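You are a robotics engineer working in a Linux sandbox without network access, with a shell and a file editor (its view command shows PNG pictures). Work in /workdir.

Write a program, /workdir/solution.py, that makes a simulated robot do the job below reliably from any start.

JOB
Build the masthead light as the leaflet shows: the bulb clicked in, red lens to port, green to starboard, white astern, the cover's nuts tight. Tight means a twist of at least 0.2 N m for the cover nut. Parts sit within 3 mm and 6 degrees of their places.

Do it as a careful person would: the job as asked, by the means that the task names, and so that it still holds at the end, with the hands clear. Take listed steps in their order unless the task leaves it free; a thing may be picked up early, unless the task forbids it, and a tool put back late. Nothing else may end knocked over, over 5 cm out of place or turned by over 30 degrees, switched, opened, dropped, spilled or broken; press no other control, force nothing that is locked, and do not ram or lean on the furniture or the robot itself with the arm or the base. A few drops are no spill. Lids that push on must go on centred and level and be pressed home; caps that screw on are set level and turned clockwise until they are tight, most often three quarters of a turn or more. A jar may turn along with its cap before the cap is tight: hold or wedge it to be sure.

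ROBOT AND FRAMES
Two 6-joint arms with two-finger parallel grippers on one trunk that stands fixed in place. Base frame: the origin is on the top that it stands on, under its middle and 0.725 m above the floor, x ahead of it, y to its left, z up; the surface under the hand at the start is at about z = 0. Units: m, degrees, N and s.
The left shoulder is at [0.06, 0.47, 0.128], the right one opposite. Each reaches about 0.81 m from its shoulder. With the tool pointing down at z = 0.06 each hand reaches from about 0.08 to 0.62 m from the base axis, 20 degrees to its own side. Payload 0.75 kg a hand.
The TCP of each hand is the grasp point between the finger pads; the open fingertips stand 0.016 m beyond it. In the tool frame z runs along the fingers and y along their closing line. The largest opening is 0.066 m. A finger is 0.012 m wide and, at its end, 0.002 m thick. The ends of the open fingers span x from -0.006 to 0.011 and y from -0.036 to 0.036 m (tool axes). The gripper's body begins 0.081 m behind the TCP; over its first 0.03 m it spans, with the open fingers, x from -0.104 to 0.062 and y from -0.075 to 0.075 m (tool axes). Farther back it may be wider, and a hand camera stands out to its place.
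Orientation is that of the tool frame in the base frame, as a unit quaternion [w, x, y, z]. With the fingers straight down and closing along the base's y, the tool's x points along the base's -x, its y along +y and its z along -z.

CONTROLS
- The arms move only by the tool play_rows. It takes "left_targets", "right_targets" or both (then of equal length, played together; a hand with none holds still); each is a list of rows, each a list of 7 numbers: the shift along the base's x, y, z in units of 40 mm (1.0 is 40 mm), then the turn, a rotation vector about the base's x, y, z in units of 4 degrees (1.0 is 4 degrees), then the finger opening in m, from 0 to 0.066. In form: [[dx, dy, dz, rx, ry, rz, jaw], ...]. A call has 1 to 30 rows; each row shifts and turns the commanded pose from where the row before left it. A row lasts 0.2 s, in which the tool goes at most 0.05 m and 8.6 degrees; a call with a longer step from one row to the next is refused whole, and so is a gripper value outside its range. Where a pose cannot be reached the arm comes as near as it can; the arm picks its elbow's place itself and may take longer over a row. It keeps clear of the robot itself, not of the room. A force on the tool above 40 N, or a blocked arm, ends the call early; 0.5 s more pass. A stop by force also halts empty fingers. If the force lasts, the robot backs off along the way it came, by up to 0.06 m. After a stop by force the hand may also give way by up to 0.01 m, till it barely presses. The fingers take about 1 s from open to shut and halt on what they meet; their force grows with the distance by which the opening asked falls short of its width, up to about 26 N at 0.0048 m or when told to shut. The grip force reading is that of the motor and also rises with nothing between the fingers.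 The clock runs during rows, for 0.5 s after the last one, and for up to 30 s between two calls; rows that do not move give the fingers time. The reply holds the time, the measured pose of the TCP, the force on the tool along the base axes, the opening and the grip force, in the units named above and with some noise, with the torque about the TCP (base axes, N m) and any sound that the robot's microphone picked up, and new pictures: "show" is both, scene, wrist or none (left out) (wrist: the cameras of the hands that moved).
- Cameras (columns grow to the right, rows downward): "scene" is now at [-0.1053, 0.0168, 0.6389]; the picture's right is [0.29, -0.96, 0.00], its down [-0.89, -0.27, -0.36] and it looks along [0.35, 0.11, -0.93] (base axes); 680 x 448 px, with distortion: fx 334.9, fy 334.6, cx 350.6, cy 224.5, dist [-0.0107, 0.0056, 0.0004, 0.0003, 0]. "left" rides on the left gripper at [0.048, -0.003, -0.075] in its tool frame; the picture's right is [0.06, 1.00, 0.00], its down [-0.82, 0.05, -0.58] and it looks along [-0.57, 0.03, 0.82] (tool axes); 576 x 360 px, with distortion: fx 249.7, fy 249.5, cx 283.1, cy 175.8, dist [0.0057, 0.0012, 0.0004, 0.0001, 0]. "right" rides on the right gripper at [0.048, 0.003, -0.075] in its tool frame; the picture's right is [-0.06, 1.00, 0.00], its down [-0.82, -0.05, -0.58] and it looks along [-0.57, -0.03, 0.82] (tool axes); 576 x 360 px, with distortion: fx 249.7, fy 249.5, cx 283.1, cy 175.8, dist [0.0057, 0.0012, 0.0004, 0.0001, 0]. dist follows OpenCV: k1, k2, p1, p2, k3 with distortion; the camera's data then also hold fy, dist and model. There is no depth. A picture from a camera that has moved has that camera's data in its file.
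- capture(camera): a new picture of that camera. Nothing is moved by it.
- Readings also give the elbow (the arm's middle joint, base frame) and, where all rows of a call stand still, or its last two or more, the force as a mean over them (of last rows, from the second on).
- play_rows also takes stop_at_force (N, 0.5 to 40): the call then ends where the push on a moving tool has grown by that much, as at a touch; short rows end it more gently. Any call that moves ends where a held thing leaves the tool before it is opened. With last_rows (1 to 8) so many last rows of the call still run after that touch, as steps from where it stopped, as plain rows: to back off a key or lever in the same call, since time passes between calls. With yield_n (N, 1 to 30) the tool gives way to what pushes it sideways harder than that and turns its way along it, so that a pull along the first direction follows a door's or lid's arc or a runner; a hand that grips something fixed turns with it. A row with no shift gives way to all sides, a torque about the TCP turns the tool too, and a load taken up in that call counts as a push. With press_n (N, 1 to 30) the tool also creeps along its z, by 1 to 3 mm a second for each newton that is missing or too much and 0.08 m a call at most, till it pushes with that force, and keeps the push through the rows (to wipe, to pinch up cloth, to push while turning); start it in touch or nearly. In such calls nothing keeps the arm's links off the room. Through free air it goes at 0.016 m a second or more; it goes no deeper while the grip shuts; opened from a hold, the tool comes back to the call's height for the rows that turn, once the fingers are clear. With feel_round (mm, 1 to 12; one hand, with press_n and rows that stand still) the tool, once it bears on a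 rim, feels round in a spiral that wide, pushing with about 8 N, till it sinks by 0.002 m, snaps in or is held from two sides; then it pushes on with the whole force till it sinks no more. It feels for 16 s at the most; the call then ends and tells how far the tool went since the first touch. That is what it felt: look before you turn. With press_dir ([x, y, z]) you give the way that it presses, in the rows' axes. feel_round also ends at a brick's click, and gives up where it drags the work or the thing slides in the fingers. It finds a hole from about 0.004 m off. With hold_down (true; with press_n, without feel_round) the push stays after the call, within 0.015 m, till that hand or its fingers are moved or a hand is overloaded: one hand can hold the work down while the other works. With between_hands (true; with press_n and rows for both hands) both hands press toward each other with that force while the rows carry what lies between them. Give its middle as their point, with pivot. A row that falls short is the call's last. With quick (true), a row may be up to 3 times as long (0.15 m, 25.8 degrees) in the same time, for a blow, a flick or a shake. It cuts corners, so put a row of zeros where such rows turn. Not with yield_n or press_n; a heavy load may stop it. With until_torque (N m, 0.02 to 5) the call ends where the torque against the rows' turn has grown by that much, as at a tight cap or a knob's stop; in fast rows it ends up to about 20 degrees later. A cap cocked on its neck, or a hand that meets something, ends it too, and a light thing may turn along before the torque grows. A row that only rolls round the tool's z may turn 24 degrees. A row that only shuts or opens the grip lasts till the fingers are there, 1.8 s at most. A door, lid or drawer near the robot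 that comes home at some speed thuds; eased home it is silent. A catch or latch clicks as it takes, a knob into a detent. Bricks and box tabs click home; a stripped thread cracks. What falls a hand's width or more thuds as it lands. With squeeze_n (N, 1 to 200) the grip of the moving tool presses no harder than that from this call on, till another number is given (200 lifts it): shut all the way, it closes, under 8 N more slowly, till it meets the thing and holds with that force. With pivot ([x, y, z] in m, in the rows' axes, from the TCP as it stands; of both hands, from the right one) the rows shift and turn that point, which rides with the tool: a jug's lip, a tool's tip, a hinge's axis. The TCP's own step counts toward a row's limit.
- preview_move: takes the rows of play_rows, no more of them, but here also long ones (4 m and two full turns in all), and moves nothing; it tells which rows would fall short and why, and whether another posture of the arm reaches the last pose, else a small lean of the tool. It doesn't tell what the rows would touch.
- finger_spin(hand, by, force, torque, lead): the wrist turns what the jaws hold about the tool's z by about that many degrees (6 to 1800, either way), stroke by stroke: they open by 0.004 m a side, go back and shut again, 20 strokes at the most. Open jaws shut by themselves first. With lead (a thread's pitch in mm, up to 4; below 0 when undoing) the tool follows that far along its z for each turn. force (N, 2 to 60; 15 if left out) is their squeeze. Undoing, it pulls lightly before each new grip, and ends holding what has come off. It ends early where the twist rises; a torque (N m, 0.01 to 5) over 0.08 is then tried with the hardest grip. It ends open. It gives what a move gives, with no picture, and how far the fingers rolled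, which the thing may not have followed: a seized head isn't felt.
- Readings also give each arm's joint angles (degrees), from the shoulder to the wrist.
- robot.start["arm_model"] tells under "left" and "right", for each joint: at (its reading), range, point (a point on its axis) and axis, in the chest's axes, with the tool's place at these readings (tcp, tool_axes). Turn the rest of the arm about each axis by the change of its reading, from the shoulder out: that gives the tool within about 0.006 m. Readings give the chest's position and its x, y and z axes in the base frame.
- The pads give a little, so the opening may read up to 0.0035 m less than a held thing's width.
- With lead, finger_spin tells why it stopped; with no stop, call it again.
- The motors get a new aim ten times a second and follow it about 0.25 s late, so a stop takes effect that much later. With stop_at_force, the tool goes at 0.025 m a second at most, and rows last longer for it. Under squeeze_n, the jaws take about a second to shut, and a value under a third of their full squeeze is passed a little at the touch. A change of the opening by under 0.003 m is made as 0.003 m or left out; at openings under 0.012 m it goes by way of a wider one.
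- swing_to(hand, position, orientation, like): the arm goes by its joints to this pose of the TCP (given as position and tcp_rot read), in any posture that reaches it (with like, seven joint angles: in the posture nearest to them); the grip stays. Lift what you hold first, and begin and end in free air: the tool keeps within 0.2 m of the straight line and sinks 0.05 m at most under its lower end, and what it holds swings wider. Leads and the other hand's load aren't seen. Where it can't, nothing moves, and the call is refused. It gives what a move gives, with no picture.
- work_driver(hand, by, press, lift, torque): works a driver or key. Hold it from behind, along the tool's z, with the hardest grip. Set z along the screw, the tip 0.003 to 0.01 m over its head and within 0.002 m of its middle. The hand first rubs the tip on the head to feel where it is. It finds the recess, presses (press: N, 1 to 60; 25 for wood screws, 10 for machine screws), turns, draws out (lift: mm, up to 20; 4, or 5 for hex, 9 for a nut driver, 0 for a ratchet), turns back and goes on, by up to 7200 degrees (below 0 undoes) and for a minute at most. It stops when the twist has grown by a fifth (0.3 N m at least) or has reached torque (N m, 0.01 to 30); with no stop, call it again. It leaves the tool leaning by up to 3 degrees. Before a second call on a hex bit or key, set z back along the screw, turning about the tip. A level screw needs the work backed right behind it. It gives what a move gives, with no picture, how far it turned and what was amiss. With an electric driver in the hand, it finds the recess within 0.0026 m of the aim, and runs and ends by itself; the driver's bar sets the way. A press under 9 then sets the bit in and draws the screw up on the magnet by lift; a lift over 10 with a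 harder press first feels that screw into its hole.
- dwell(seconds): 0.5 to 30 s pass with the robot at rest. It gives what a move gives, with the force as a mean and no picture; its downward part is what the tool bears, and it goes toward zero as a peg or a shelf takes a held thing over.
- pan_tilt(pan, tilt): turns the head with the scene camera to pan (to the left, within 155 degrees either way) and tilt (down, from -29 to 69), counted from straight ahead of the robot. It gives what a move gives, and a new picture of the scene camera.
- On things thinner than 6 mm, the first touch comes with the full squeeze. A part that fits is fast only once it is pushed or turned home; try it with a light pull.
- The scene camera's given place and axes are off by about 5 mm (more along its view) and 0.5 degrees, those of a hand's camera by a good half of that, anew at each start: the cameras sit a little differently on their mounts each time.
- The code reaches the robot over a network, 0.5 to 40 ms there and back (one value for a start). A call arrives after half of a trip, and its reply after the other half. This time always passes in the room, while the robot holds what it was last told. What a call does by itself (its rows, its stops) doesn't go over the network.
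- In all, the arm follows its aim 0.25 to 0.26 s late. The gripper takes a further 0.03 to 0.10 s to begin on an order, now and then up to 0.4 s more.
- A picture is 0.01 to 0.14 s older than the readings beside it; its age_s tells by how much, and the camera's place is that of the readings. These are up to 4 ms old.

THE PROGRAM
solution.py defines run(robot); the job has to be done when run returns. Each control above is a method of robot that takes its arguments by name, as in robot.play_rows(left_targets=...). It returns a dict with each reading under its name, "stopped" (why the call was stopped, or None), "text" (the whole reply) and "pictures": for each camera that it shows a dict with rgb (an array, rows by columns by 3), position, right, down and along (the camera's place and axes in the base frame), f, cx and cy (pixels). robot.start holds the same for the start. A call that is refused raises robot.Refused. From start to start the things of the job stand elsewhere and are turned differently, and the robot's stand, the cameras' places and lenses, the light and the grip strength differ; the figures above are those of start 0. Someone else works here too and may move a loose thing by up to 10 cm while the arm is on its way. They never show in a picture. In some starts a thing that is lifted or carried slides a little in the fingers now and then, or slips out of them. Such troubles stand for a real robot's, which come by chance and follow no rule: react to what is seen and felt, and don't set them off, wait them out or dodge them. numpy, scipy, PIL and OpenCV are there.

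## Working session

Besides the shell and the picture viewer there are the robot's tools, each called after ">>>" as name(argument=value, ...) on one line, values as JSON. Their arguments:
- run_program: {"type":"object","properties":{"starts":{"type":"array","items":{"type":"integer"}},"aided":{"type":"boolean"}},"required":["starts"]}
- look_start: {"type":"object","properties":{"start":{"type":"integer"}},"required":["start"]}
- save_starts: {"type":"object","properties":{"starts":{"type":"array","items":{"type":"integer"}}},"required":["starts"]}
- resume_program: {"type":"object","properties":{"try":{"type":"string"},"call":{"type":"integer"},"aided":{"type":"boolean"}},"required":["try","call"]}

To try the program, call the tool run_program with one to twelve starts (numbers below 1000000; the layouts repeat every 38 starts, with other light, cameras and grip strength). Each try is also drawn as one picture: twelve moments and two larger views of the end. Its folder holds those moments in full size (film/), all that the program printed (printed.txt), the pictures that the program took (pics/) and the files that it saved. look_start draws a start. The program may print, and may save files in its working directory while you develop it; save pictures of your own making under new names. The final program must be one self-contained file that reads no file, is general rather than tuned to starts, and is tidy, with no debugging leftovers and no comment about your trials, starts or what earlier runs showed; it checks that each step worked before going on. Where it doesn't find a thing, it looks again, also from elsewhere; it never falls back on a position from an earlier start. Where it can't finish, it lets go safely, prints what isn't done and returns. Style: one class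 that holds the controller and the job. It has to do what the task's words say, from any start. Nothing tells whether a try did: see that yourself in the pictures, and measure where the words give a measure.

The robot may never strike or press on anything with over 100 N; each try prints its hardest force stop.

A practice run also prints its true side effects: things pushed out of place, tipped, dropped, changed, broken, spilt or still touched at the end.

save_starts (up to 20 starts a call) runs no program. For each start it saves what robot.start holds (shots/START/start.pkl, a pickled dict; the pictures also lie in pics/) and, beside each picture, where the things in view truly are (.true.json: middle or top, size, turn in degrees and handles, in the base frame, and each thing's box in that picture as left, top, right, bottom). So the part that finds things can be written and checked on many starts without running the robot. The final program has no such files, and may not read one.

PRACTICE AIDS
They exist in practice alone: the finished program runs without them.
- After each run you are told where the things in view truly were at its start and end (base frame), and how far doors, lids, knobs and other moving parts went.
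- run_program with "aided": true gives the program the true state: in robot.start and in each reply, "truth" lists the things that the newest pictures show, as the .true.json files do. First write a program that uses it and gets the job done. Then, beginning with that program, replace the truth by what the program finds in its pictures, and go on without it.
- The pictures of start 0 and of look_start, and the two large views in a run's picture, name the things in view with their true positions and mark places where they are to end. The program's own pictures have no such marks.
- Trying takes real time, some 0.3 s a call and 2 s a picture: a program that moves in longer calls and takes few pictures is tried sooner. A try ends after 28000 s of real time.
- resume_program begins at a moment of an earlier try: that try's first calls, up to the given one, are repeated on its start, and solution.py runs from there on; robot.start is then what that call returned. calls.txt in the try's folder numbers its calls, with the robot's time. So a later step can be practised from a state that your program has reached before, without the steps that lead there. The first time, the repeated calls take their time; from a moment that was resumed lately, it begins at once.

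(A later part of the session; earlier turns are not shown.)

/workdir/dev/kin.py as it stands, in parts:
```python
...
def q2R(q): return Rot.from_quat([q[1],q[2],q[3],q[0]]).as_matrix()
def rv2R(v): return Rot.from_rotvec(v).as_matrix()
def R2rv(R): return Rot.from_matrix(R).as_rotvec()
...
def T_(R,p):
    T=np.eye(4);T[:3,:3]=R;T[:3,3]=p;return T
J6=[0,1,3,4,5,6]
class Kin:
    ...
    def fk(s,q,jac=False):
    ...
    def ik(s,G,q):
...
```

View /workdir/view/m.png

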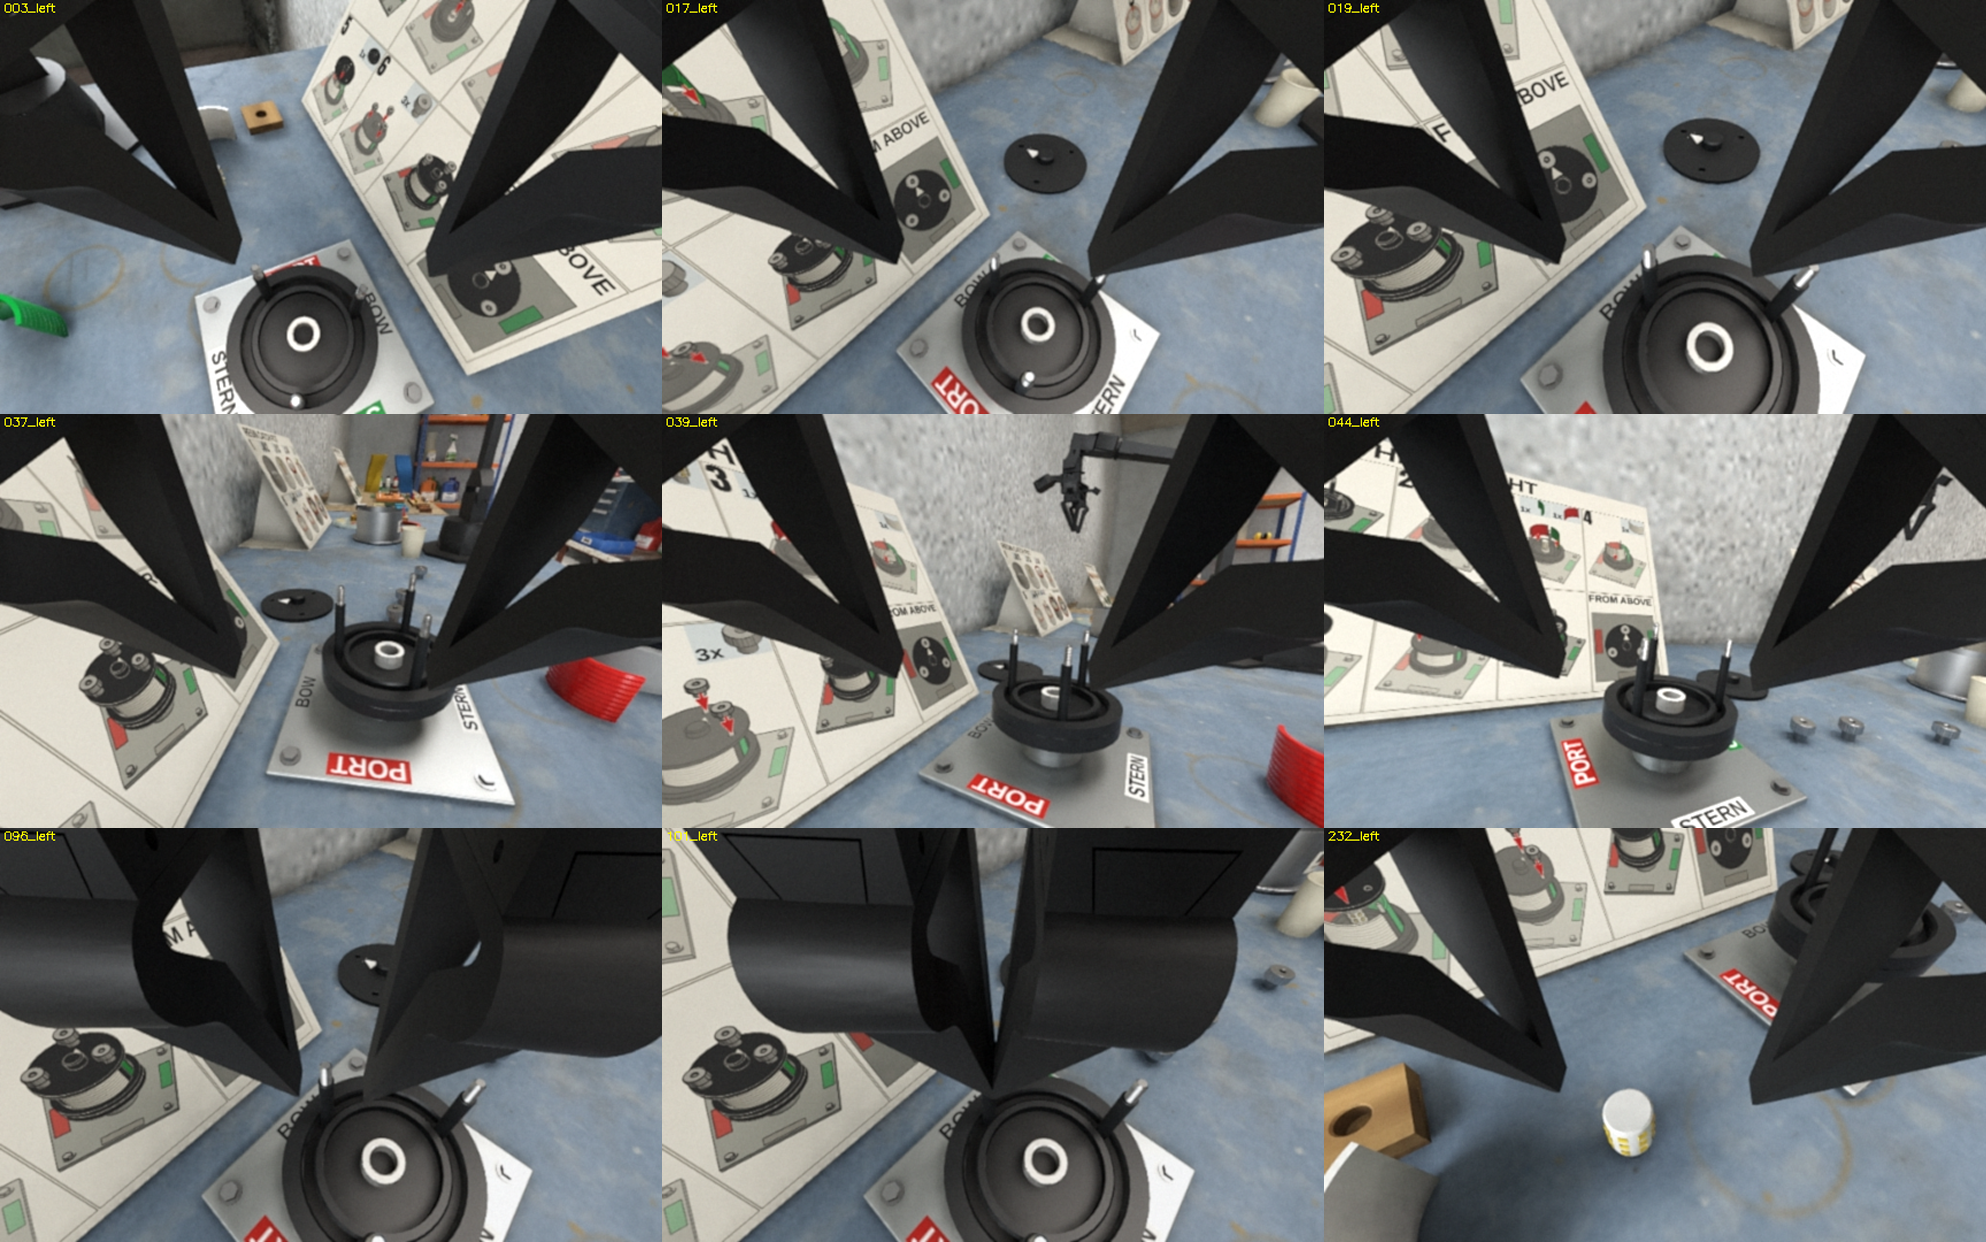

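```bash
cd /workdir; python3 -c "import matplotlib; print(matplotlib.__version__)"; python3 -c "import numba"; python3 -c "import torch"; which gcc g++; free -g; cat > /tmp/a.py <<'E'
import sys,pickle;sys.path.insert(0,'dev')
from kin import *
np.set_printoptions(precision=2,suppress=True,linewidth=170)
for S in (0,38):
  st=pickle.load(open(f'shots/{S}/start.pkl','rb'));K=Kin(st,'left')
  L=pickle.load(open(f'runs/005_start{S}/log.pkl','rb'))
  i0=max(i for i,l in enumerate(L) if l[0]=='capjaw')
  P=L[i0][2]['left'];q0=K.ik(P,np.radians(L[i0][1]['left_joint angles'])[J6])
  for t,r,cmd in L[i0:i0+97:(2 if S==0 else 6)]:
    T=T_(q2R(r['left_tcp_rot']),r['left_position']);q=K.ik(T,q0);qc=K.ik(cmd['left'],q0)
    R=P[:3,:3]
    print(R.T@(cmd['left'][:3,3]-P[:3,3])*1000,R.T@(T[:3,3]-P[:3,3])*1000,np.degrees(q-qc),np.degrees(q-q0)[:3])
E
python3 /tmp/a.py
```

```text
               total        used        free      shared  buff/cache   available
Mem:               3           0           3           0           0           3
Swap:              0           0           0
[0. 0. 0.] [ 2.11 -1.09  3.7 ] [-0.   -0.05  0.8   0.31 -0.38 -0.33] [-0.   -0.05  0.8 ]
[0. 3. 0.] [1.93 0.74 4.  ] [ 0.16 -0.02  0.8   0.31 -0.42 -0.18] [-0.25 -0.    0.78]
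[0. 6. 0.] [2.2  3.49 3.9 ] [ 0.19 -0.07  0.86  0.3  -0.42 -0.14] [-0.62 -0.04  0.82]
[-0.  9.  0.] [1.87 6.92 3.9 ] [ 0.13 -0.01  0.77  0.3  -0.39 -0.2 ] [-1.08  0.04  0.69]
[ 0. 12.  0.] [2.04 9.12 4.2 ] [ 0.24 -0.04  0.87  0.3  -0.46 -0.25] [-1.37  0.04  0.76]
[-0.  9.  0.] [2.39 9.49 4.1 ] [-0.22 -0.08  0.91  0.3  -0.46 -0.7 ] [-1.42 -0.03  0.84]
[0. 6. 0.] [2.14 6.01 4.  ] [-0.15 -0.04  0.84  0.3  -0.43 -0.64] [-0.96 -0.01  0.79]
[0. 3. 0.] [2.06 3.15 3.9 ] [-0.12 -0.    0.76  0.2  -0.34 -0.44] [-0.52  0.01  0.74]
[0. 0. 0.] [ 2.22 -0.03  3.9 ] [-0.1  -0.03  0.8   0.2  -0.36 -0.41] [-0.1  -0.03  0.8 ]
[-0. -3.  0.] [ 2.11 -3.89  3.8 ] [-0.03 -0.05  0.81  0.31 -0.4  -0.51] [ 0.37 -0.06  0.83]
[-0. -6.  0.] [ 2.   -6.17  3.9 ] [-0.12 -0.03  0.79  0.31 -0.41 -0.61] [ 0.68 -0.04  0.82]
[ 0. -9.  0.] [ 2.11 -8.77  3.8 ] [-0.18 -0.05  0.81  0.31 -0.4  -0.66] [ 1.03 -0.07  0.84]
[  0. -12.   0.] [  1.77 -11.94   3.8 ] [-0.15  0.01  0.72  0.32 -0.38 -0.49] [ 1.46 -0.    0.74]
[ 0. -9.  0.] [  1.62 -11.56   3.7 ] [ 0.2   0.04  0.66  0.32 -0.35 -0.14] [1.4  0.02 0.68]
[-0. -6.  0.] [ 1.89 -8.81  3.7 ] [ 0.23 -0.02  0.74  0.32 -0.37 -0.1 ] [ 1.03 -0.03  0.76]
[-0. -3.  0.] [ 1.54 -5.51  3.9 ] [ 0.19  0.06  0.67  0.31 -0.37 -0.14] [0.59 0.05 0.69]
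[0. 0. 0.] [ 1.54 -1.85  3.8 ] [ 0.1   0.05  0.66  0.31 -0.35 -0.23] [0.1  0.05 0.66]
[-3.  0.  0.] [ 0.43 -2.02  2.5 ] [ 0.09 -0.46  1.15  0.36 -0.48 -0.24] [0.1  0.12 0.31]
[-6.  0.  0.] [-2.07 -1.57  2.9 ] [ 0.03 -0.54  1.35  0.36 -0.6  -0.3 ] [ 0.05  0.62 -0.34]
[-9. -0.  0.] [-5.37 -1.57  3.3 ] [ 0.03 -0.48  1.34  0.36 -0.65 -0.3 ] [ 0.06  1.27 -1.21]
[-12.  -0.   0.] [-8.06 -1.74  3.  ] [ 0.08 -0.45  1.25  0.31 -0.43 -0.25] [ 0.11  1.89 -2.17]
[-9. -0.  0.] [-8.18 -1.57  3.1 ] [ 0.06  0.17  0.36  0.31 -0.16 -0.26] [ 0.09  1.92 -2.19]
[-6.  0.  0.] [-5.19 -1.31  7.6 ] [ 0.06  0.76  0.36  0.25 -0.1  -0.26] [ 0.07  1.93 -1.33]
[-3.  0.  0.] [-2.13 -1.49  9.8 ] [ 0.08  1.    0.45  0.25 -0.17 -0.24] [ 0.09  1.58 -0.39]
[0. 0. 0.] [ 0.66 -1.12  9.9 ] [ 0.03  1.04  0.41  0.25 -0.17 -0.29] [0.03 1.04 0.41]
[ 3. -0.  0.] [ 3.58 -1.28  9.2 ] [ 0.05  1.04  0.29  0.25 -0.05 -0.27] [0.05 0.46 1.13]
[ 6. -0.  0.] [ 6.19 -1.16  9.3 ] [ 0.04  1.12  0.21  0.25 -0.05 -0.29] [ 0.02 -0.03  1.86]
[9. 0. 0.] [10.01 -1.05  9.2 ] [ 0.02  0.96  0.42  0.25 -0.11 -0.3 ] [-0.   -0.76  2.89]
[12.  0.  0.] [12.81 -1.04  8.8 ] [-0.03  0.96  0.36  0.35 -0.09 -0.37] [-0.06 -1.34  3.63]
[9. 0. 0.] [12.79 -1.18  8.5 ] [-0.02  0.38  1.12  0.35 -0.27 -0.36] [-0.04 -1.35  3.58]
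[ 6. -0.  0.] [ 9.88 -1.38  5.  ] [ 0.03 -0.17  1.22  0.31 -0.43 -0.3 ] [ 0.02 -1.33  2.87]
[ 3. -0.  0.] [ 6.86 -1.42  3.5 ] [ 0.04 -0.39  1.24  0.31 -0.49 -0.29] [ 0.03 -0.97  2.07]
[0. 0. 0.] [ 3.89 -1.55  2.8 ] [ 0.05 -0.43  1.16  0.31 -0.37 -0.28] [ 0.05 -0.43  1.16]
[ 0.  0. -3.] [ 3.91 -1.05  2.  ] [-0.01 -0.37  1.5   0.31 -0.77 -0.34] [-0.01 -0.45  1.04]
[ 0.  0. -6.] [ 3.24 -1.15 -0.9 ] [ 0.   -0.25  1.34  0.31 -0.73 -0.33] [ 0.   -0.41  0.42]
[ 0.  0. -9.] [ 2.88 -1.15 -3.8 ] [ 0.03 -0.08  1.12  0.26 -0.53 -0.29] [ 0.03 -0.32 -0.27]
[  0.   0. -12.] [ 2.7  -1.41 -5.9 ] [ 0.04  0.04  1.13  0.31 -0.54 -0.28] [ 0.04 -0.27 -0.74]
[ 0.  0. -9.] [ 2.2  -1.39 -6.  ] [ 0.04 -0.11  0.74  0.31 -0.27 -0.28] [ 0.04 -0.35 -0.65]
[ 0.  0. -6.] [ 1.25 -1.08 -5.  ] [-0.   -0.15  0.41  0.31 -0.15 -0.33] [-0.   -0.31 -0.51]
[ 0.  0. -3.] [ 1.38 -1.11 -3.  ] [ 0.   -0.2   0.29  0.31  0.02 -0.32] [ 0.   -0.29 -0.17]
[0. 0. 0.] [ 1.06 -1.34 -0.3 ] [ 0.03 -0.32  0.4   0.31 -0.23 -0.3 ] [ 0.03 -0.32  0.4 ]
[0. 0. 3.] [ 1.22 -1.22  1.7 ] [ 0.02 -0.38  0.3   0.31 -0.07 -0.32] [ 0.02 -0.29  0.75]
[0. 0. 6.] [ 1.7  -1.38  4.7 ] [ 0.04 -0.47  0.43  0.31 -0.11 -0.3 ] [ 0.04 -0.29  1.32]
[0. 0. 9.] [ 1.56 -1.35  7.6 ] [ 0.03 -0.45  0.38  0.31 -0.08 -0.3 ] [ 0.03 -0.16  1.71]
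[ 0.  0. 12.] [ 1.38 -1.11 10.8 ] [ 0.   -0.41  0.36  0.31 -0.1  -0.34] [ 0.   -0.02  2.12]
[0. 0. 9.] [ 1.52 -1.13 11.1 ] [ 0.   -0.32  0.87  0.31 -0.7  -0.34] [ 0.   -0.03  2.2 ]
[0. 0. 6.] [ 2.97 -1.1  10.9 ] [-0.   -0.16  1.19  0.31 -0.66 -0.34] [-0.    0.02  2.08]
[0. 0. 3.] [ 3.44 -1.25  8.6 ] [ 0.04  0.03  1.04  0.26 -0.3  -0.28] [0.04 0.12 1.49]
[0. 0. 0.] [ 3.74 -1.16  7.4 ] [ 0.03  0.03  1.4   0.25 -0.65 -0.3 ] [0.03 0.03 1.4 ]
[0. 0. 0.] [ 1.89 -0.26  2.7 ] [-0.16 -0.08  0.63  0.41 -0.25 -0.25] [-0.16 -0.08  0.63]
[-0.  9.  0.] [2.18 7.87 3.  ] [-0.05 -0.12  0.76  0.41 -0.32 -0.14] [-1.25 -0.07  0.68]
[0. 6. 0.] [2.23 6.93 3.  ] [-0.32 -0.12  0.75  0.41 -0.32 -0.41] [-1.13 -0.09  0.71]
[-0. -3.  0.] [ 2.34 -2.64  2.6 ] [-0.25 -0.16  0.74  0.41 -0.27 -0.34] [ 0.16 -0.17  0.75]
[  0. -12.   0.] [  2.16 -10.94   2.3 ] [-0.34 -0.15  0.66  0.42 -0.21 -0.43] [ 1.27 -0.16  0.68]
[-0. -3.  0.] [ 2.07 -4.17  2.4 ] [-0.04 -0.12  0.64  0.42 -0.21 -0.13] [ 0.36 -0.13  0.66]
[-6.  0.  0.] [-1.88 -1.32  1.4 ] [ 0.02 -0.7   1.28  0.31 -0.48 -0.05] [ 0.04  0.47 -0.41]
[-9. -0.  0.] [-7.9 -0.4  2.5] [-0.11 -0.01  0.49  0.36 -0.28 -0.19] [-0.09  1.75 -2.06]
[0. 0. 0.] [0.36 0.01 7.8 ] [-0.07  1.07 -0.03  0.15  0.3  -0.12] [-0.07  1.07 -0.03]
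[9. 0. 0.] [10.01  0.17  7.4 ] [-0.12  0.84  0.25  0.2   0.09 -0.18] [-0.15 -0.89  2.72]
[ 6. -0.  0.] [ 9.28 -0.7   1.9 ] [-0.01 -0.3   0.79  0.21 -0.08 -0.07] [-0.03 -1.45  2.44]
[ 0.  0. -3.] [ 3.56 -0.56 -0.1 ] [-0.01 -0.4   1.14  0.15 -0.43 -0.06] [-0.01 -0.49  0.68]
[  0.   0. -12.] [ 3.29 -0.87 -7.3 ] [ 0.04 -0.15  1.12  0.15 -0.41 -0.01] [ 0.04 -0.46 -0.75]
[ 0.  0. -3.] [ 1.84 -0.54 -3.3 ] [ 0.04 -0.3   0.37  0.05  0.03 -0.09] [ 0.04 -0.38 -0.09]
[0. 0. 6.] [ 1.37 -0.38  3.5 ] [ 0.02 -0.45  0.16  0.05  0.13 -0.11] [ 0.02 -0.26  1.05]
[0. 0. 9.] [ 2.68 -0.69 10.3 ] [ 0.06 -0.4   0.83  0.05 -0.33  0.03] [ 0.06 -0.11  2.16]
[0. 0. 0.] [ 3.31 -0.37  4.9 ] [ 0.02 -0.07  1.06  0.05 -0.37 -0.12] [ 0.02 -0.07  1.06]Traceback (most recent call last):
  File "<string>", line 1, in <module>
    import matplotlib; print(matplotlib.__version__)
    ^^^^^^^^^^^^^^^^^
ModuleNotFoundError: No module named 'matplotlib'
Traceback (most recent call last):
  File "<string>", line 1, in <module>
    import numba
ModuleNotFoundError: No module named 'numba'
Traceback (most recent call last):
  File "<string>", line 1, in <module>
    import torch
ModuleNotFoundError: No module named 'torch'
which: no gcc in (/usr/local/sbin:/usr/local/bin:/usr/sbin:/usr/bin:/sbin:/bin)
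which: no g++ in (/usr/local/sbin:/usr/local/bin:/usr/sbin:/usr/bin:/sbin:/bin)
```

```bash
cd /workdir; cat > dev/cam.py <<'E'
import numpy as np, cv2, pickle
from kin import *
class Pic:
    def __init__(s,p):
        s.rgb=p['rgb']; s.K=np.array([[p['f'],0,p['cx']],[0,p['fy'],p['cy']],[0,0,1.]]); s.d=np.array(p['dist'],float)
        s.T=T_(Rot.from_matrix(np.array([p['right'],p['down'],p['along']]).T).as_matrix(),p['position'])
    def norm(s,uv): return cv2.undistortPoints(np.asarray(uv,float).reshape(-1,1,2),s.K,s.d).reshape(-1,2)
    def proj(s,X,T=None):
        T=s.T if T is None else T
        c=(np.asarray(X)-T[:3,3])@T[:3,:3]; x=c[...,0]/c[...,2];y=c[...,1]/c[...,2];r=x*x+y*y
        k1,k2,p1,p2,k3=s.d; g=1+k1*r+k2*r*r
        return np.stack([(x*g+2*p1*x*y+p2*(r+2*x*x))*s.K[0,0]+s.K[0,2],(y*g+p1*(r+2*y*y)+2*p2*x*y)*s.K[1,1]+s.K[1,2]],-1)
def load(run,h='left'):
    L=pickle.load(open(f'runs/{run}/log.pkl','rb'));out=[]
    for t,r,cmd in L:
        if t.startswith('cap') and h in r['pictures']:
            p=Pic(r['pictures'][h]);p.r=r;p.tag=t;p.cmd=cmd.get(h);out.append(p)
    return out
E
cat > dev/ba.py <<'E'
import sys;sys.path.insert(0,'dev')
from cam import *
import scipy.sparse as sp, scipy.sparse.linalg as spl
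np.set_printoptions(precision=2,suppress=True,linewidth=170)
run=sys.argv[1]
P=load(run)
op=[p for p in P if p.r['left_grip_width']>0.06]
mx=np.percentile([p.rgb.max(2) for p in op],80,axis=0)
fm=cv2.dilate((mx<110).astype(np.uint8),np.ones((11,11)))
sift=cv2.SIFT_create(contrastThreshold=0.006)
for p in P:
    g=cv2.cvtColor(p.rgb,cv2.COLOR_RGB2GRAY); m=1-fm
    if p.r['left_grip_width']<0.06: m=m*0; m[:125]=1
    k,d=sift.detectAndCompute(p.rgb[...,0].copy(),m*255); p.uv=np.array([x.pt for x in k])-0.25; p.des=np.sqrt(d/d.sum(1,keepdims=True)); p.n=p.norm(p.uv)
par={}
def find(a):
    while par.setdefault(a,a)!=a: par[a]=par[par[a]];a=par[a]
    return a
for i in range(len(P)):
    for j in range(i):
        S=P[i].des@P[j].des.T; b=S.argmax(1); s=np.sort(S,1)[:,-2:]; dd=np.sqrt(np.maximum(2-2*s,0))
        a=np.where((dd[:,1]<0.7*dd[:,0])&(S.argmax(0)[b]==np.arange(len(b))))[0]; b=b[a]
        if len(a)<20: continue
        E,m=cv2.findEssentialMat(P[i].n[a],P[j].n[b],np.eye(3),cv2.RANSAC,0.999,1/250)
        if m is None or m.sum()<18: continue
        for x,y in zip(a[m.ravel()>0],b[m.ravel()>0]): par[find((i,x))]=find((j,y))
tr={}
for k in list(par): tr.setdefault(find(k),[]).append(k)
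X=[];obs=[]
for t in tr.values():
    if len(t)<3 or len({i for i,_ in t})<len(t): continue
    A=np.zeros((3,3));b=np.zeros(3)
    for i,x in t:
        d=P[i].T[:3,:3]@np.r_[P[i].n[x],1];d/=np.linalg.norm(d);M=np.eye(3)-np.outer(d,d);A+=M;b+=M@P[i].T[:3,3]
    if np.linalg.eigvalsh(A)[0]<0.02: continue
    x0=np.linalg.solve(A,b)
    if max(np.linalg.norm(P[i].proj(x0)-P[i].uv[x]) for i,x in t)>40 or min(((x0-P[i].T[:3,3])@P[i].T[:3,2]) for i,x in t)<0.04: continue
    for i,x in t: obs.append((i,len(X),*P[i].n[x]))
    X.append(x0)
X=np.array(X);obs=np.array(obs);ci=obs[:,0].astype(int);xi=obs[:,1].astype(int);z=obs[:,2:]
print(len(X),len(obs))
R=np.array([p.T[:3,:3] for p in P]);t=np.array([p.T[:3,3] for p in P]);R0=R.copy();t0=t.copy();N=len(P)
def skew(v):
    S=np.zeros(v.shape[:-1]+(3,3));S[...,0,1]=-v[...,2];S[...,0,2]=v[...,1];S[...,1,2]=-v[...,0];return S-np.swapaxes(S,-1,-2)
for it in range(30):
    d=X[xi]-t[ci];c=np.einsum('nji,nj->ni',R[ci],d);r=(c[:,:2]/c[:,2:]-z)*250
    e=np.linalg.norm(r,axis=1);sc=max(0.5,20*0.7**it);w=1/np.sqrt(1+(e/sc)**2)*(c[:,2]>0.02)
    Jp=np.zeros((len(r),2,3));Jp[:,0,0]=Jp[:,1,1]=1/c[:,2];Jp[:,:,2]=-c[:,:2]/c[:,2:]**2;Jp*=250*w[:,None,None]
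    JX=Jp@np.swapaxes(R[ci],1,2);Jf=np.concatenate([-JX,JX@skew(d),JX],2)
    cols=np.concatenate([ci[:,None]*6+np.arange(6),6*N+xi[:,None]*3+np.arange(3)],1)
    J=sp.csr_matrix((Jf.ravel(),(np.repeat(np.arange(2*len(r)),9),np.repeat(cols,2,0).ravel())),shape=(2*len(r),6*N+3*len(X)))
    pw=np.r_[np.tile([1/.02]*3+[1/.2]*3,N),np.zeros(3*len(X))]**2
    pr=np.r_[np.c_[t-t0,[R2rv(a@b.T) for a,b in zip(R,R0)]].ravel(),np.zeros(3*len(X))]
    H=(J.T@J+sp.diags(pw+10)).tocsr();g=J.T@(r*w[:,None]).ravel()+pw*pr
    A=H[:6*N,:6*N].toarray();B=H[:6*N,6*N:];D=H[6*N:,6*N:].tobsr((3,3));Di=sp.bsr_matrix((np.linalg.inv(D.data),D.indices,D.indptr))
    dc=-np.linalg.solve(A-(B@Di@B.T).toarray(),g[:6*N]-B@(Di@g[6*N:]));dx=-(Di@(g[6*N:]+B.T@dc))
    dc=dc.reshape(-1,6);t+=dc[:,:3];R=Rot.from_rotvec(dc[:,3:]).as_matrix()@R;X+=dx.reshape(-1,3)
print(np.median(e))
pickle.dump((R,t,X,np.bincount(ci[e<1],minlength=N),ci[e<1.5],xi[e<1.5],z[e<1.5]),open(f'runs/{run}/ba.pkl','wb'))
for i,p in enumerate(P):
  if len(sys.argv)>2: print(i,p.tag,(ci[e<1]==i).sum(),(t[i]-t0[i])*1000,np.degrees(R2rv(R[i]@R0[i].T)))
E
time python3 dev/ba.py 005_start0 v; python3 dev/ba.py 005_start38
```

```text
1303 9455
0.26485644486724147
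0 cap 99 [ 0.81  0.27 -0.93] [-2.36 -1.27  1.57]
1 cap 66 [0.78 1.67 0.21] [-2.31 -1.47  1.57]
2 cap 170 [ 1.2  -0.64 -1.18] [-2.25 -0.74  1.66]
3 cap 146 [ 2.59 -0.45  0.2 ] [-2.22 -0.49  1.71]
4 cap 186 [ 1.14 -2.13 -1.82] [-1.87 -0.46  1.75]
5 cap 165 [ 0.38 -0.97 -1.68] [-1.87 -0.46  1.72]
6 cap 307 [-0.46 -2.17 -2.51] [-1.45 -0.68  1.77]
7 cap 246 [-1.64 -0.93 -2.38] [-1.54 -0.55  1.74]
8 cap 228 [-1.56 -1.13 -2.12] [-1.06 -0.98  1.79]
9 cap 156 [-2.78 -0.19 -1.86] [-1.16 -0.78  1.81]
10 cap 123 [-1.87  0.25 -1.92] [-0.93 -1.39  1.77]
11 cap 67 [-3.58  1.55 -0.82] [-1.08 -1.2   1.79]
12 cap 44 [-1.    2.18 -1.1 ] [-1.22 -1.63  1.78]
13 cap 27 [-3.31  2.19  0.69] [-1.02 -1.81  1.66]
14 cap 111 [3.02 1.92 4.6 ] [ 0.46 -0.68  2.73]
15 cap 148 [5.75 7.38 8.36] [0.72 0.49 3.01]
16 cap 258 [ 1.95 -0.97  6.73] [-2.22  0.37  1.29]
17 cap 189 [-8.45  1.94  7.43] [-2.44  3.73 -1.63]
18 cap 130 [-3.76  0.3   4.68] [-3.42  1.61 -0.05]
19 caphyst 256 [-1.5  -1.43 -2.37] [-1.54 -0.58  1.74]
20 caphyst 284 [-1.46 -1.15 -2.51] [-1.53 -0.58  1.76]
21 caphyst 266 [-1.66 -1.09 -2.25] [-1.48 -0.63  1.75]
22 caphyst 279 [-1.19 -1.01 -2.29] [-1.54 -0.56  1.73]
23 caphyst 282 [-1.53 -1.16 -2.32] [-1.53 -0.56  1.76]
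24 caphyst 274 [-1.61 -1.17 -2.05] [-1.48 -0.63  1.76]
25 caphyst 260 [-1.43 -1.01 -2.29] [-1.48 -0.59  1.77]
26 caphyst 279 [-1.6  -1.18 -2.04] [-1.48 -0.59  1.76]
27 caphyst 275 [-1.69 -1.01 -2.19] [-1.45 -0.64  1.77]
28 caphyst 282 [-1.16 -1.03 -2.38] [-1.49 -0.58  1.75]
29 caphyst 286 [-1.16 -1.09 -2.43] [-1.51 -0.58  1.77]
30 caphyst 266 [-1.49 -1.24 -2.18] [-1.47 -0.62  1.77]
31 capjaw 70 [-1.48 -1.21 -2.22] [-1.48 -0.62  1.77]
32 capjaw 65 [-1.5  -1.42 -2.18] [-1.44 -0.62  1.79]
33 capjaw 66 [-1.53 -0.94 -2.23] [-1.57 -0.64  1.76]
34 capjaw 66 [-1.33 -1.1  -2.32] [-1.51 -0.6   1.78]
35 capjaw 71 [-1.36 -1.14 -2.26] [-1.5  -0.59  1.77]
36 capjaw 274 [-1.47 -1.14 -2.24] [-1.49 -0.6   1.77]
37 capwide 275 [ 0.86 -2.04  0.7 ] [-1.66 -0.3   1.72]
38 capwide 227 [-2.93  0.73 -0.33] [-1.89  0.63  1.73]
39 capwide 135 [-5.32  1.4  -4.27] [-1.88  0.42  1.7 ]
40 capwide 41 [-6.82  3.51 -2.55] [-1.78  0.4   1.61]
41 capwide 246 [-1.97  0.02  0.11] [-1.7   0.01  1.71]
42 capwide 17 [-0.15  1.11  3.58] [-1.76  0.31  1.66]
43 capwide 189 [ 0.43 -1.51  2.14] [-1.7  -0.03  1.74]
44 capwide 152 [ 6.9  -1.56  4.47] [-1.28 -0.99  1.74]
45 capwide 67 [4.57 0.5  3.98] [-1.45 -1.03  1.74]
46 capwide 45 [5.44 0.94 4.27] [-1.49 -1.11  1.74]
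47 capwide 47 [10.7   2.5   6.32] [-0.66 -1.66  1.68]
48 capwide 65 [11.72  1.44  5.34] [-0.26 -1.93  1.8 ]
49 capwide 13 [6.61 5.18 1.08] [-0.55 -3.37  1.1 ]
50 capwide 129 [ 6.93 -1.79  1.31] [-0.9  -1.31  1.7 ]
822 5569
0.261501784252884
real	0m53.139s
user	1m34.918s
sys	0m1.012s
```

```bash
cd /workdir; cat > dev/fitk.py <<'E'
import sys;sys.path.insert(0,'dev')
from cam import *
from scipy.optimize import least_squares
np.set_printoptions(precision=2,suppress=True,linewidth=170)
for S in (0,38):
  run=f'005_start{S}'
  P=load(run);R,t,X,n=pickle.load(open(f'runs/{run}/ba.pkl','rb'))[:4]
  st=pickle.load(open(f'shots/{S}/start.pkl','rb'));K=Kin(st,'left')
  Ms=[np.linalg.inv(T_(q2R(p.r['left_tcp_rot']),p.r['left_position']))@p.T for p in P]
  M=T_(Rot.from_matrix([m[:3,:3] for m in Ms]).mean().as_matrix(),np.mean([m[:3,3] for m in Ms],0))
  print(M[:3]*1000)
  Q=np.array([K.ik(p.T@np.linalg.inv(M),np.radians(p.r['left_joint angles'])[J6]) for p in P])
  G=[]
  for q in Q:
    T,J=K.fk(q,True);A,Pt=K.A,K.P
    ms=[(0.8,Pt[1]+0.7*(Pt[2]-Pt[1]),1),(0.32,(Pt[2]+Pt[3])/2,2),(0.41,(Pt[3]+Pt[4])/2,3),(0.9,Pt[4]+0.09*T[:3,2]-0.01*T[:3,0],5)]
    G.append([sum(m*A[j]@np.cross(c-Pt[j],[0,0,-9.81]) for m,c,k in ms if k>=j) for j in range(6)])
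  G=np.array(G)
  ok=n>35
  def res(x,full=False):
    W=T_(rv2R(x[0:3]),x[3:6]);D=T_(rv2R(x[7:10]),x[10:13]);out=[]
    for i in range(len(P)):
        T=W@K.fk(Q[i]+x[13:19]+x[19:25]*G[i]+x[25:31]*(Q[i]-Q.mean(0))+x[31:37]*np.tanh(G[i]/0.1))@M@D
        c=t.mean(0)+(t[i]-t.mean(0))*(1+x[6])
        out.append(np.r_[(T[:3,3]-c)*1000,np.degrees(R2rv(T[:3,:3]@R[i].T))*5])
    out=np.array(out)
    return out if full else np.r_[out[ok].ravel(),x/pr*0.3]
  for name,a,b,c in(('off',1e-6,1e-6,1e-6),('off+sag',.05,1e-6,1e-6),('off+sag+gain',.05,.02,1e-6),('off+sag+play',.05,1e-6,.02)):
    pr=np.r_[[.1]*7,[.01]*3,[.003]*3,[.05]*6,[a]*6,[b]*6,[c]*6]
    x=least_squares(res,np.zeros(37),x_scale=pr,loss='soft_l1',f_scale=.5,max_nfev=15).x;o=res(x,True)
    print(name,o[ok].std(0),'off',np.degrees(x[13:19]),'sag',np.degrees(x[19:25]),'gain%',x[25:31]*100,'play',np.degrees(x[31:37]),'cam',np.degrees(x[7:10]),x[10:13]*1000,'scale',x[6]*100)
  W=T_(rv2R(x[0:3]),x[3:6]);Xw=((t.mean(0)+(X-t.mean(0))*(1+x[6]))-W[:3,3])@W[:3,:3]
  m=np.abs(Xw[:,2])<0.02
  for it in range(10):
    A=np.c_[Xw[:,:2]-[.25,.15],np.ones(len(Xw))];c=np.linalg.lstsq(A[m],Xw[m,2],rcond=None)[0];m=np.abs(A@c-Xw[:,2])<max(.002,.015*.7**it)
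  print('plane',np.degrees(c[:2]),c[2]*1000,m.sum())
  print(o[12:21])
E
python3 dev/fitk.py
```

```text
[[  59.19 -816.51 -574.29   47.08]
 [ 998.25   48.55   33.86   -3.04]
 [   0.23 -575.28  817.95  -75.27]]
off [1.1  0.76 0.4  1.44 1.37 1.2 ] off [ 0.16  0.28 -1.4   0.4  -2.16  2.1 ] sag [-0.  0. -0.  0. -0.  0.] gain% [ 0.  0. -0. -0. -0. -0.] play [ 0.  0. -0.  0. -0.  0.] cam [ 0.05 -0.01 -0.11] [-0.15  0.32  0.19] scale 0.8772207533647838
off+sag [0.69 0.6  0.32 0.63 0.79 0.29] off [ 0.38  0.57 -0.24  0.19 -3.46  3.16] sag [-0.   -0.01 -0.02  0.73  0.07  0.  ] gain% [ 0. -0.  0. -0. -0. -0.] play [-0.  0. -0.  0.  0.  0.] cam [ 0.3  -0.07 -0.19] [-0.6   0.67  0.25] scale 1.267063969773784
off+sag+gain [0.64 0.66 0.33 0.63 0.8  0.26] off [ 0.37  0.38 -0.24  0.2  -3.44  3.14] sag [ 0.    0.02 -0.03  0.71  0.08 -0.  ] gain% [ 0.2  -0.15  0.22 -0.2  -0.02 -0.1 ] play [-0.  0. -0.  0.  0. -0.] cam [ 0.3  -0.08 -0.19] [-0.56  0.59  0.23] scale 1.4712708066884301
off+sag+play [1.06 1.15 0.52 1.36 1.37 1.92] off [ 0.17  0.39 -0.25  0.33 -1.36  2.14] sag [ 0.    0.   -0.51  0.21  0.01  0.  ] gain% [ 0. -0.  0. -0. -0. -0.] play [ 0.    0.06 -0.04  0.15  0.02  0.  ] cam [ 0.09 -0.01 -0.1 ] [-0.16  0.18  0.09] scale 1.123186812643161
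plane [-0.06  0.86] 15.125651775775761 319
[[-0.59  0.25 -0.59 -0.35  3.33 -0.63]
 [ 1.77  0.1  -1.86 -1.54  4.75  0.19]
 [ 1.28 -0.31 -0.75 -3.01 -0.4  -3.74]
 [ 0.76 -3.14  0.1  -3.82 -3.28 -5.46]
 [ 0.19 -1.6   0.01  0.79 -1.54  1.3 ]
 [ 1.33 -4.45 -0.77 -0.81 -4.01  9.73]
 [-0.05 -3.   -1.17  3.14 -1.09  5.62]
 [ 0.37  0.5   0.31 -0.01  0.02 -0.15]
 [ 0.28  0.25  0.39 -0.04  0.07 -0.22]]
[[  59.82 -816.46 -574.3    47.77]
 [ 998.21   49.13   34.13   -3.38]
 [   0.35 -575.31  817.94  -75.29]]
off [1.39 1.09 1.08 0.42 0.79 0.36] off [ 0.44  0.94 -1.39  0.24 -3.39  3.22] sag [ 0.  0. -0. -0. -0.  0.] gain% [ 0. -0. -0.  0. -0. -0.] play [-0.  0. -0. -0. -0.  0.] cam [ 0.01  0.12 -0.1 ] [0.71 1.39 1.1 ] scale 2.0262428719130807
off+sag [2.61 2.87 0.98 0.97 2.09 2.45] off [-0.06  0.19 -0.18  0.02 -0.62  1.  ] sag [ 0.    0.05 -0.7   0.04 -0.04  0.  ] gain% [ 0. -0.  0. -0.  0. -0.] play [-0.  0. -0.  0. -0.  0.] cam [ 0.02  0.03 -0.03] [0.12 0.21 0.18] scale 0.8570960563155754
off+sag+gain [2.6  2.86 0.99 1.   2.09 2.3 ] off [-0.06  0.18 -0.18  0.02 -0.61  0.99] sag [-0.    0.06 -0.7   0.04 -0.03  0.  ] gain% [ 0.06 -0.05  0.02 -0.02  0.01 -0.14] play [ 0.  0. -0.  0. -0.  0.] cam [ 0.02  0.03 -0.03] [0.11 0.2  0.17] scale 0.8932435414055518
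off+sag+play [2.59 2.86 0.98 0.96 2.09 2.44] off [-0.06  0.19 -0.18  0.02 -0.62  1.  ] sag [-0.    0.05 -0.69  0.04 -0.03  0.  ] gain% [ 0. -0.  0. -0.  0. -0.] play [-0.    0.03 -0.03  0.   -0.04  0.  ] cam [ 0.02  0.03 -0.03] [0.12 0.21 0.18] scale 0.8654229572363097
plane [-0.68  1.22] 20.722335828819798 182
[[  4.44   3.01  -1.31   2.11   0.87  -0.81]
 [  2.31   1.58  -0.72   0.87  -4.15  -0.43]
 [ -0.92   0.56  -2.55  -2.73  -3.15  -4.74]
 [ -2.27  -4.74  -3.31  -4.11  -8.02  -7.3 ]
 [ -2.21  -3.43  -1.49   1.15  -3.87   0.46]
 [ -0.32 -10.58  -3.1   -0.81  -9.01  11.52]
 [ -0.03  -8.87  -3.18   2.44  -4.22   6.06]
 [  0.05   0.51   0.24  -0.01   0.22  -0.05]
 [  0.16   0.39   0.22  -0.12   0.43   0.01]]
```

```bash
cd /workdir; sed -i "s/x=least_squares(res,np.zeros(37),x_scale=pr,loss='soft_l1',f_scale=.5,max_nfev=15).x/x=least_squares(res,np.zeros(37),x_scale=pr,method='lm',max_nfev=300).x/" dev/fitk.py; cat >> dev/fitk.py <<'E'
  D=T_(rv2R(x[7:10]),x[10:13])
  for i in [0,1,6,7,10,14,15,16,17,18,37,38,39,40,44,45,47,48,50]:
    c=t.mean(0)+(t[i]-t.mean(0))*(1+x[6])
    print(i,n[i],np.degrees(K.ik(np.linalg.inv(W)@T_(R[i],c)@np.linalg.inv(M@D),Q[i])-Q[i]),G[i][1:])
E
python3 dev/fitk.py | grep -v '^ \['
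```

```text
[[  59.19 -816.51 -574.29   47.08]
off [0.39 0.23 0.27 0.33 0.39 0.23] off [ 0.29  0.63 -0.59  0.08 -3.31  2.78] sag [ 0.  0.  0.  0. -0.  0.] gain% [ 0.  0. -0. -0.  0. -0.] play [ 0.  0. -0.  0. -0.  0.] cam [ 0.54 -0.2  -0.25] [-0.69  0.82  0.15] scale 1.2038284989579557
off+sag [0.39 0.23 0.27 0.3  0.39 0.23] off [ 0.29  0.63 -0.7   0.07 -3.31  2.78] sag [ 0.    0.    0.03  0.06 -0.31  1.9 ] gain% [ 0. -0. -0.  0.  0. -0.] play [ 0.  0. -0. -0. -0.  0.] cam [ 0.55 -0.2  -0.25] [-0.7   0.79  0.16] scale 1.1959124740778302
off+sag+gain [0.38 0.22 0.27 0.29 0.39 0.2 ] off [ 0.29  0.44 -0.26  0.07 -3.3   2.78] sag [ 0.    0.03 -0.08  0.32  0.07 -0.27] gain% [-0.01 -0.42 -0.08  0.11  0.17 -0.08] play [ 0.  0. -0. -0. -0. -0.] cam [ 0.52 -0.21 -0.25] [-0.7   0.87  0.13] scale 1.1566158537957372
off+sag+play [0.38 0.23 0.27 0.3  0.39 0.21] off [ 0.29  0.54 -0.55  0.06 -3.27  2.79] sag [ 0.    0.    0.01  0.27 -0.06  0.64] gain% [ 0. -0. -0.  0.  0. -0.] play [ 0.    0.09 -0.09 -0.12 -0.11  1.02] cam [ 0.61 -0.2  -0.25] [-0.68  0.7   0.02] scale 1.206740881359167
plane [-0.27  1.15] 5.159058233074622 317
[[-0.63 -0.53  0.08  0.36 -0.39 -0.11]
0 99 [ 0.47  0.63 -0.52 -0.21 -3.3   2.85] [ 6.87  3.91  0.09 -0.05 -0.  ]
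1 66 [ 0.42  0.55 -0.46 -0.2  -3.37  2.85] [ 6.77  3.83  0.09 -0.06 -0.  ]
6 307 [ 0.33  0.66 -0.61 -0.   -3.35  2.86] [ 6.49  4.03 -0.    0.07  0.  ]
7 246 [ 0.28  0.62 -0.53  0.07 -3.39  2.79] [ 6.93  4.   -0.    0.09  0.  ]
10 123 [ 0.27  0.68 -0.61  0.13 -3.3   2.8 ] [ 6.78  3.95 -0.09 -0.01  0.  ]
14 111 [ 0.5   0.61 -0.59 -0.12 -3.46  3.13] [ 4.27  3.91 -0.34  0.12  0.  ]
15 148 [ 0.35  0.63 -0.54  0.31 -3.52  2.58] [ 1.85  3.96 -0.4   0.11  0.  ]
16 258 [ 0.32  0.67 -0.62  0.2  -3.4   2.66] [ 2.99  4.15 -0.02  0.41  0.  ]
17 189 [ 0.5   0.68 -0.63  0.1  -3.05  2.86] [ 2.4   3.79  0.48 -0.03  0.  ]
18 130 [ 0.31  0.58 -0.6   0.07 -3.24  2.77] [ 4.59  3.86  0.37  0.07 -0.  ]
37 275 [ 0.34  0.7  -0.64  0.05 -3.35  2.82] [4.45 4.02 0.   0.08 0.  ]
38 227 [ 0.15  0.56 -0.52  0.17 -3.36  2.62] [5.76 4.04 0.01 0.09 0.  ]
39 135 [ 0.21  0.59 -0.46  0.12 -3.49  2.68] [8.13 4.04 0.   0.09 0.  ]
40 41 [ 0.24  0.72 -0.7   0.08 -3.28  2.59] [8.23 3.85 0.   0.09 0.  ]
44 152 [ 0.24  0.68 -0.7   0.12 -3.27  2.75] [2.17 4.05 0.   0.09 0.  ]
45 67 [ 0.21  0.56 -0.48  0.22 -3.5   2.62] [3.15 3.52 0.   0.09 0.  ]
47 47 [ 0.09  0.79 -0.75  0.14 -3.26  2.51] [ 1.91  3.7   0.02  0.08 -0.  ]
48 65 [ 0.28  0.62 -0.6  -0.02 -3.36  2.87] [ 1.61  4.04  0.01  0.08 -0.  ]
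50 129 [ 0.22  0.75 -0.72  0.08 -3.24  2.68] [4.42 4.03 0.   0.09 0.  ]
[[  59.82 -816.46 -574.3    47.77]
off [0.35 0.26 0.33 0.29 0.42 0.29] off [ 0.31  0.59 -0.67  0.05 -3.27  2.59] sag [ 0. -0. -0.  0. -0.  0.] gain% [ 0. -0.  0.  0.  0. -0.] play [ 0.  0. -0.  0. -0.  0.] cam [ 0.02  0.16 -0.07] [1.65 1.95 3.5 ] scale 0.8528896134091765
off+sag [0.35 0.26 0.33 0.27 0.42 0.29] off [ 0.31  0.63 -0.81  0.05 -3.24  2.6 ] sag [ 0.   -0.01  0.02 -0.05 -0.31  2.07] gain% [ 0. -0.  0.  0. -0. -0.] play [ 0.  0. -0.  0. -0.  0.] cam [ 0.04  0.15 -0.08] [1.64 1.97 3.44] scale 0.8324857911573478
off+sag+gain [0.37 0.26 0.32 0.26 0.41 0.21] off [ 0.31  0.39 -1.12  0.05 -3.11  2.61] sag [ 0.    0.05  0.06  0.73 -0.09 -0.32] gain% [ 0.2  -0.32  0.3   0.51  0.23 -0.09] play [ 0.  0. -0. -0.  0. -0.] cam [-0.02  0.14 -0.08] [1.59 1.79 3.66] scale 1.0905791088267078
off+sag+play [0.35 0.26 0.33 0.27 0.42 0.27] off [ 0.31  0.54 -0.73  0.05 -3.24  2.59] sag [ 0.   -0.01  0.03 -0.1  -0.23  0.78] gain% [ 0. -0.  0.  0.  0. -0.] play [ 0.    0.09 -0.12  0.02 -0.02  1.25] cam [ 0.03  0.15 -0.08] [1.63 1.97 3.45] scale 0.8297226333540202
plane [-0.57  0.92] 7.3363155850297 182
[[ 0.08 -1.18 -1.04  1.33  0.38 -0.51]
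0 66 [ 0.39  0.46 -0.58 -0.01 -3.35  2.5 ] [ 6.87  3.91  0.08 -0.06 -0.  ]
1 50 [ 0.37  0.65 -0.72 -0.11 -3.29  2.6 ] [ 6.78  3.82  0.09 -0.07 -0.  ]
6 173 [ 0.41  0.62 -0.77 -0.06 -3.24  2.71] [ 6.51  4.03 -0.    0.07 -0.  ]
7 153 [ 0.27  0.57 -0.67  0.09 -3.32  2.54] [ 6.92  4.   -0.    0.09 -0.  ]
10 101 [ 0.17  0.77 -1.03  0.18 -3.    2.45] [ 6.78  3.95 -0.09 -0.01  0.  ]
14 82 [ 0.3   0.56 -0.72  0.03 -3.22  2.62] [ 4.27  3.92 -0.34  0.13  0.  ]
15 92 [ 0.32  0.54 -0.67  0.3  -3.33  2.46] [ 1.83  3.98 -0.4   0.11  0.  ]
16 156 [ 0.28  0.59 -0.67  0.22 -3.37  2.43] [ 2.97  4.17 -0.02  0.41  0.  ]
17 91 [ 0.3   0.63 -0.65 -0.01 -3.27  2.66] [ 2.33  3.82  0.48 -0.02  0.  ]
18 94 [ 0.24  0.51 -0.8   0.21 -3.13  2.4 ] [ 4.55  3.87  0.37  0.07 -0.  ]
37 158 [ 0.42  0.58 -0.67 -0.01 -3.32  2.75] [4.42 4.02 0.   0.08 0.  ]
38 124 [ 0.19  0.6  -0.77  0.15 -3.23  2.46] [5.75 4.04 0.01 0.08 0.  ]
39 26 [ 0.35  0.88 -1.18 -0.05 -3.    2.67] [8.1  4.04 0.   0.08 0.  ]
40 4 [-1.34  1.35 -2.56  3.54 -1.22  0.14] [8.24 3.86 0.   0.09 0.  ]
44 117 [ 0.3   0.57 -0.63  0.1  -3.35  2.62] [ 2.19  4.05 -0.    0.09  0.  ]
45 35 [ 0.37  0.63 -0.68  0.1  -3.37  2.73] [ 3.11  3.53 -0.    0.09  0.  ]
47 26 [ 1.64 -0.39  1.48 -0.67 -6.19  4.83] [ 1.88  3.72  0.02  0.09 -0.  ]
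48 39 [ 0.51  0.75 -0.88 -0.03 -3.07  3.01] [ 1.59  4.05  0.01  0.08 -0.  ]
50 90 [ 0.1   0.59 -0.68  0.18 -3.31  2.38] [4.43 4.03 0.   0.09 0.  ]
```

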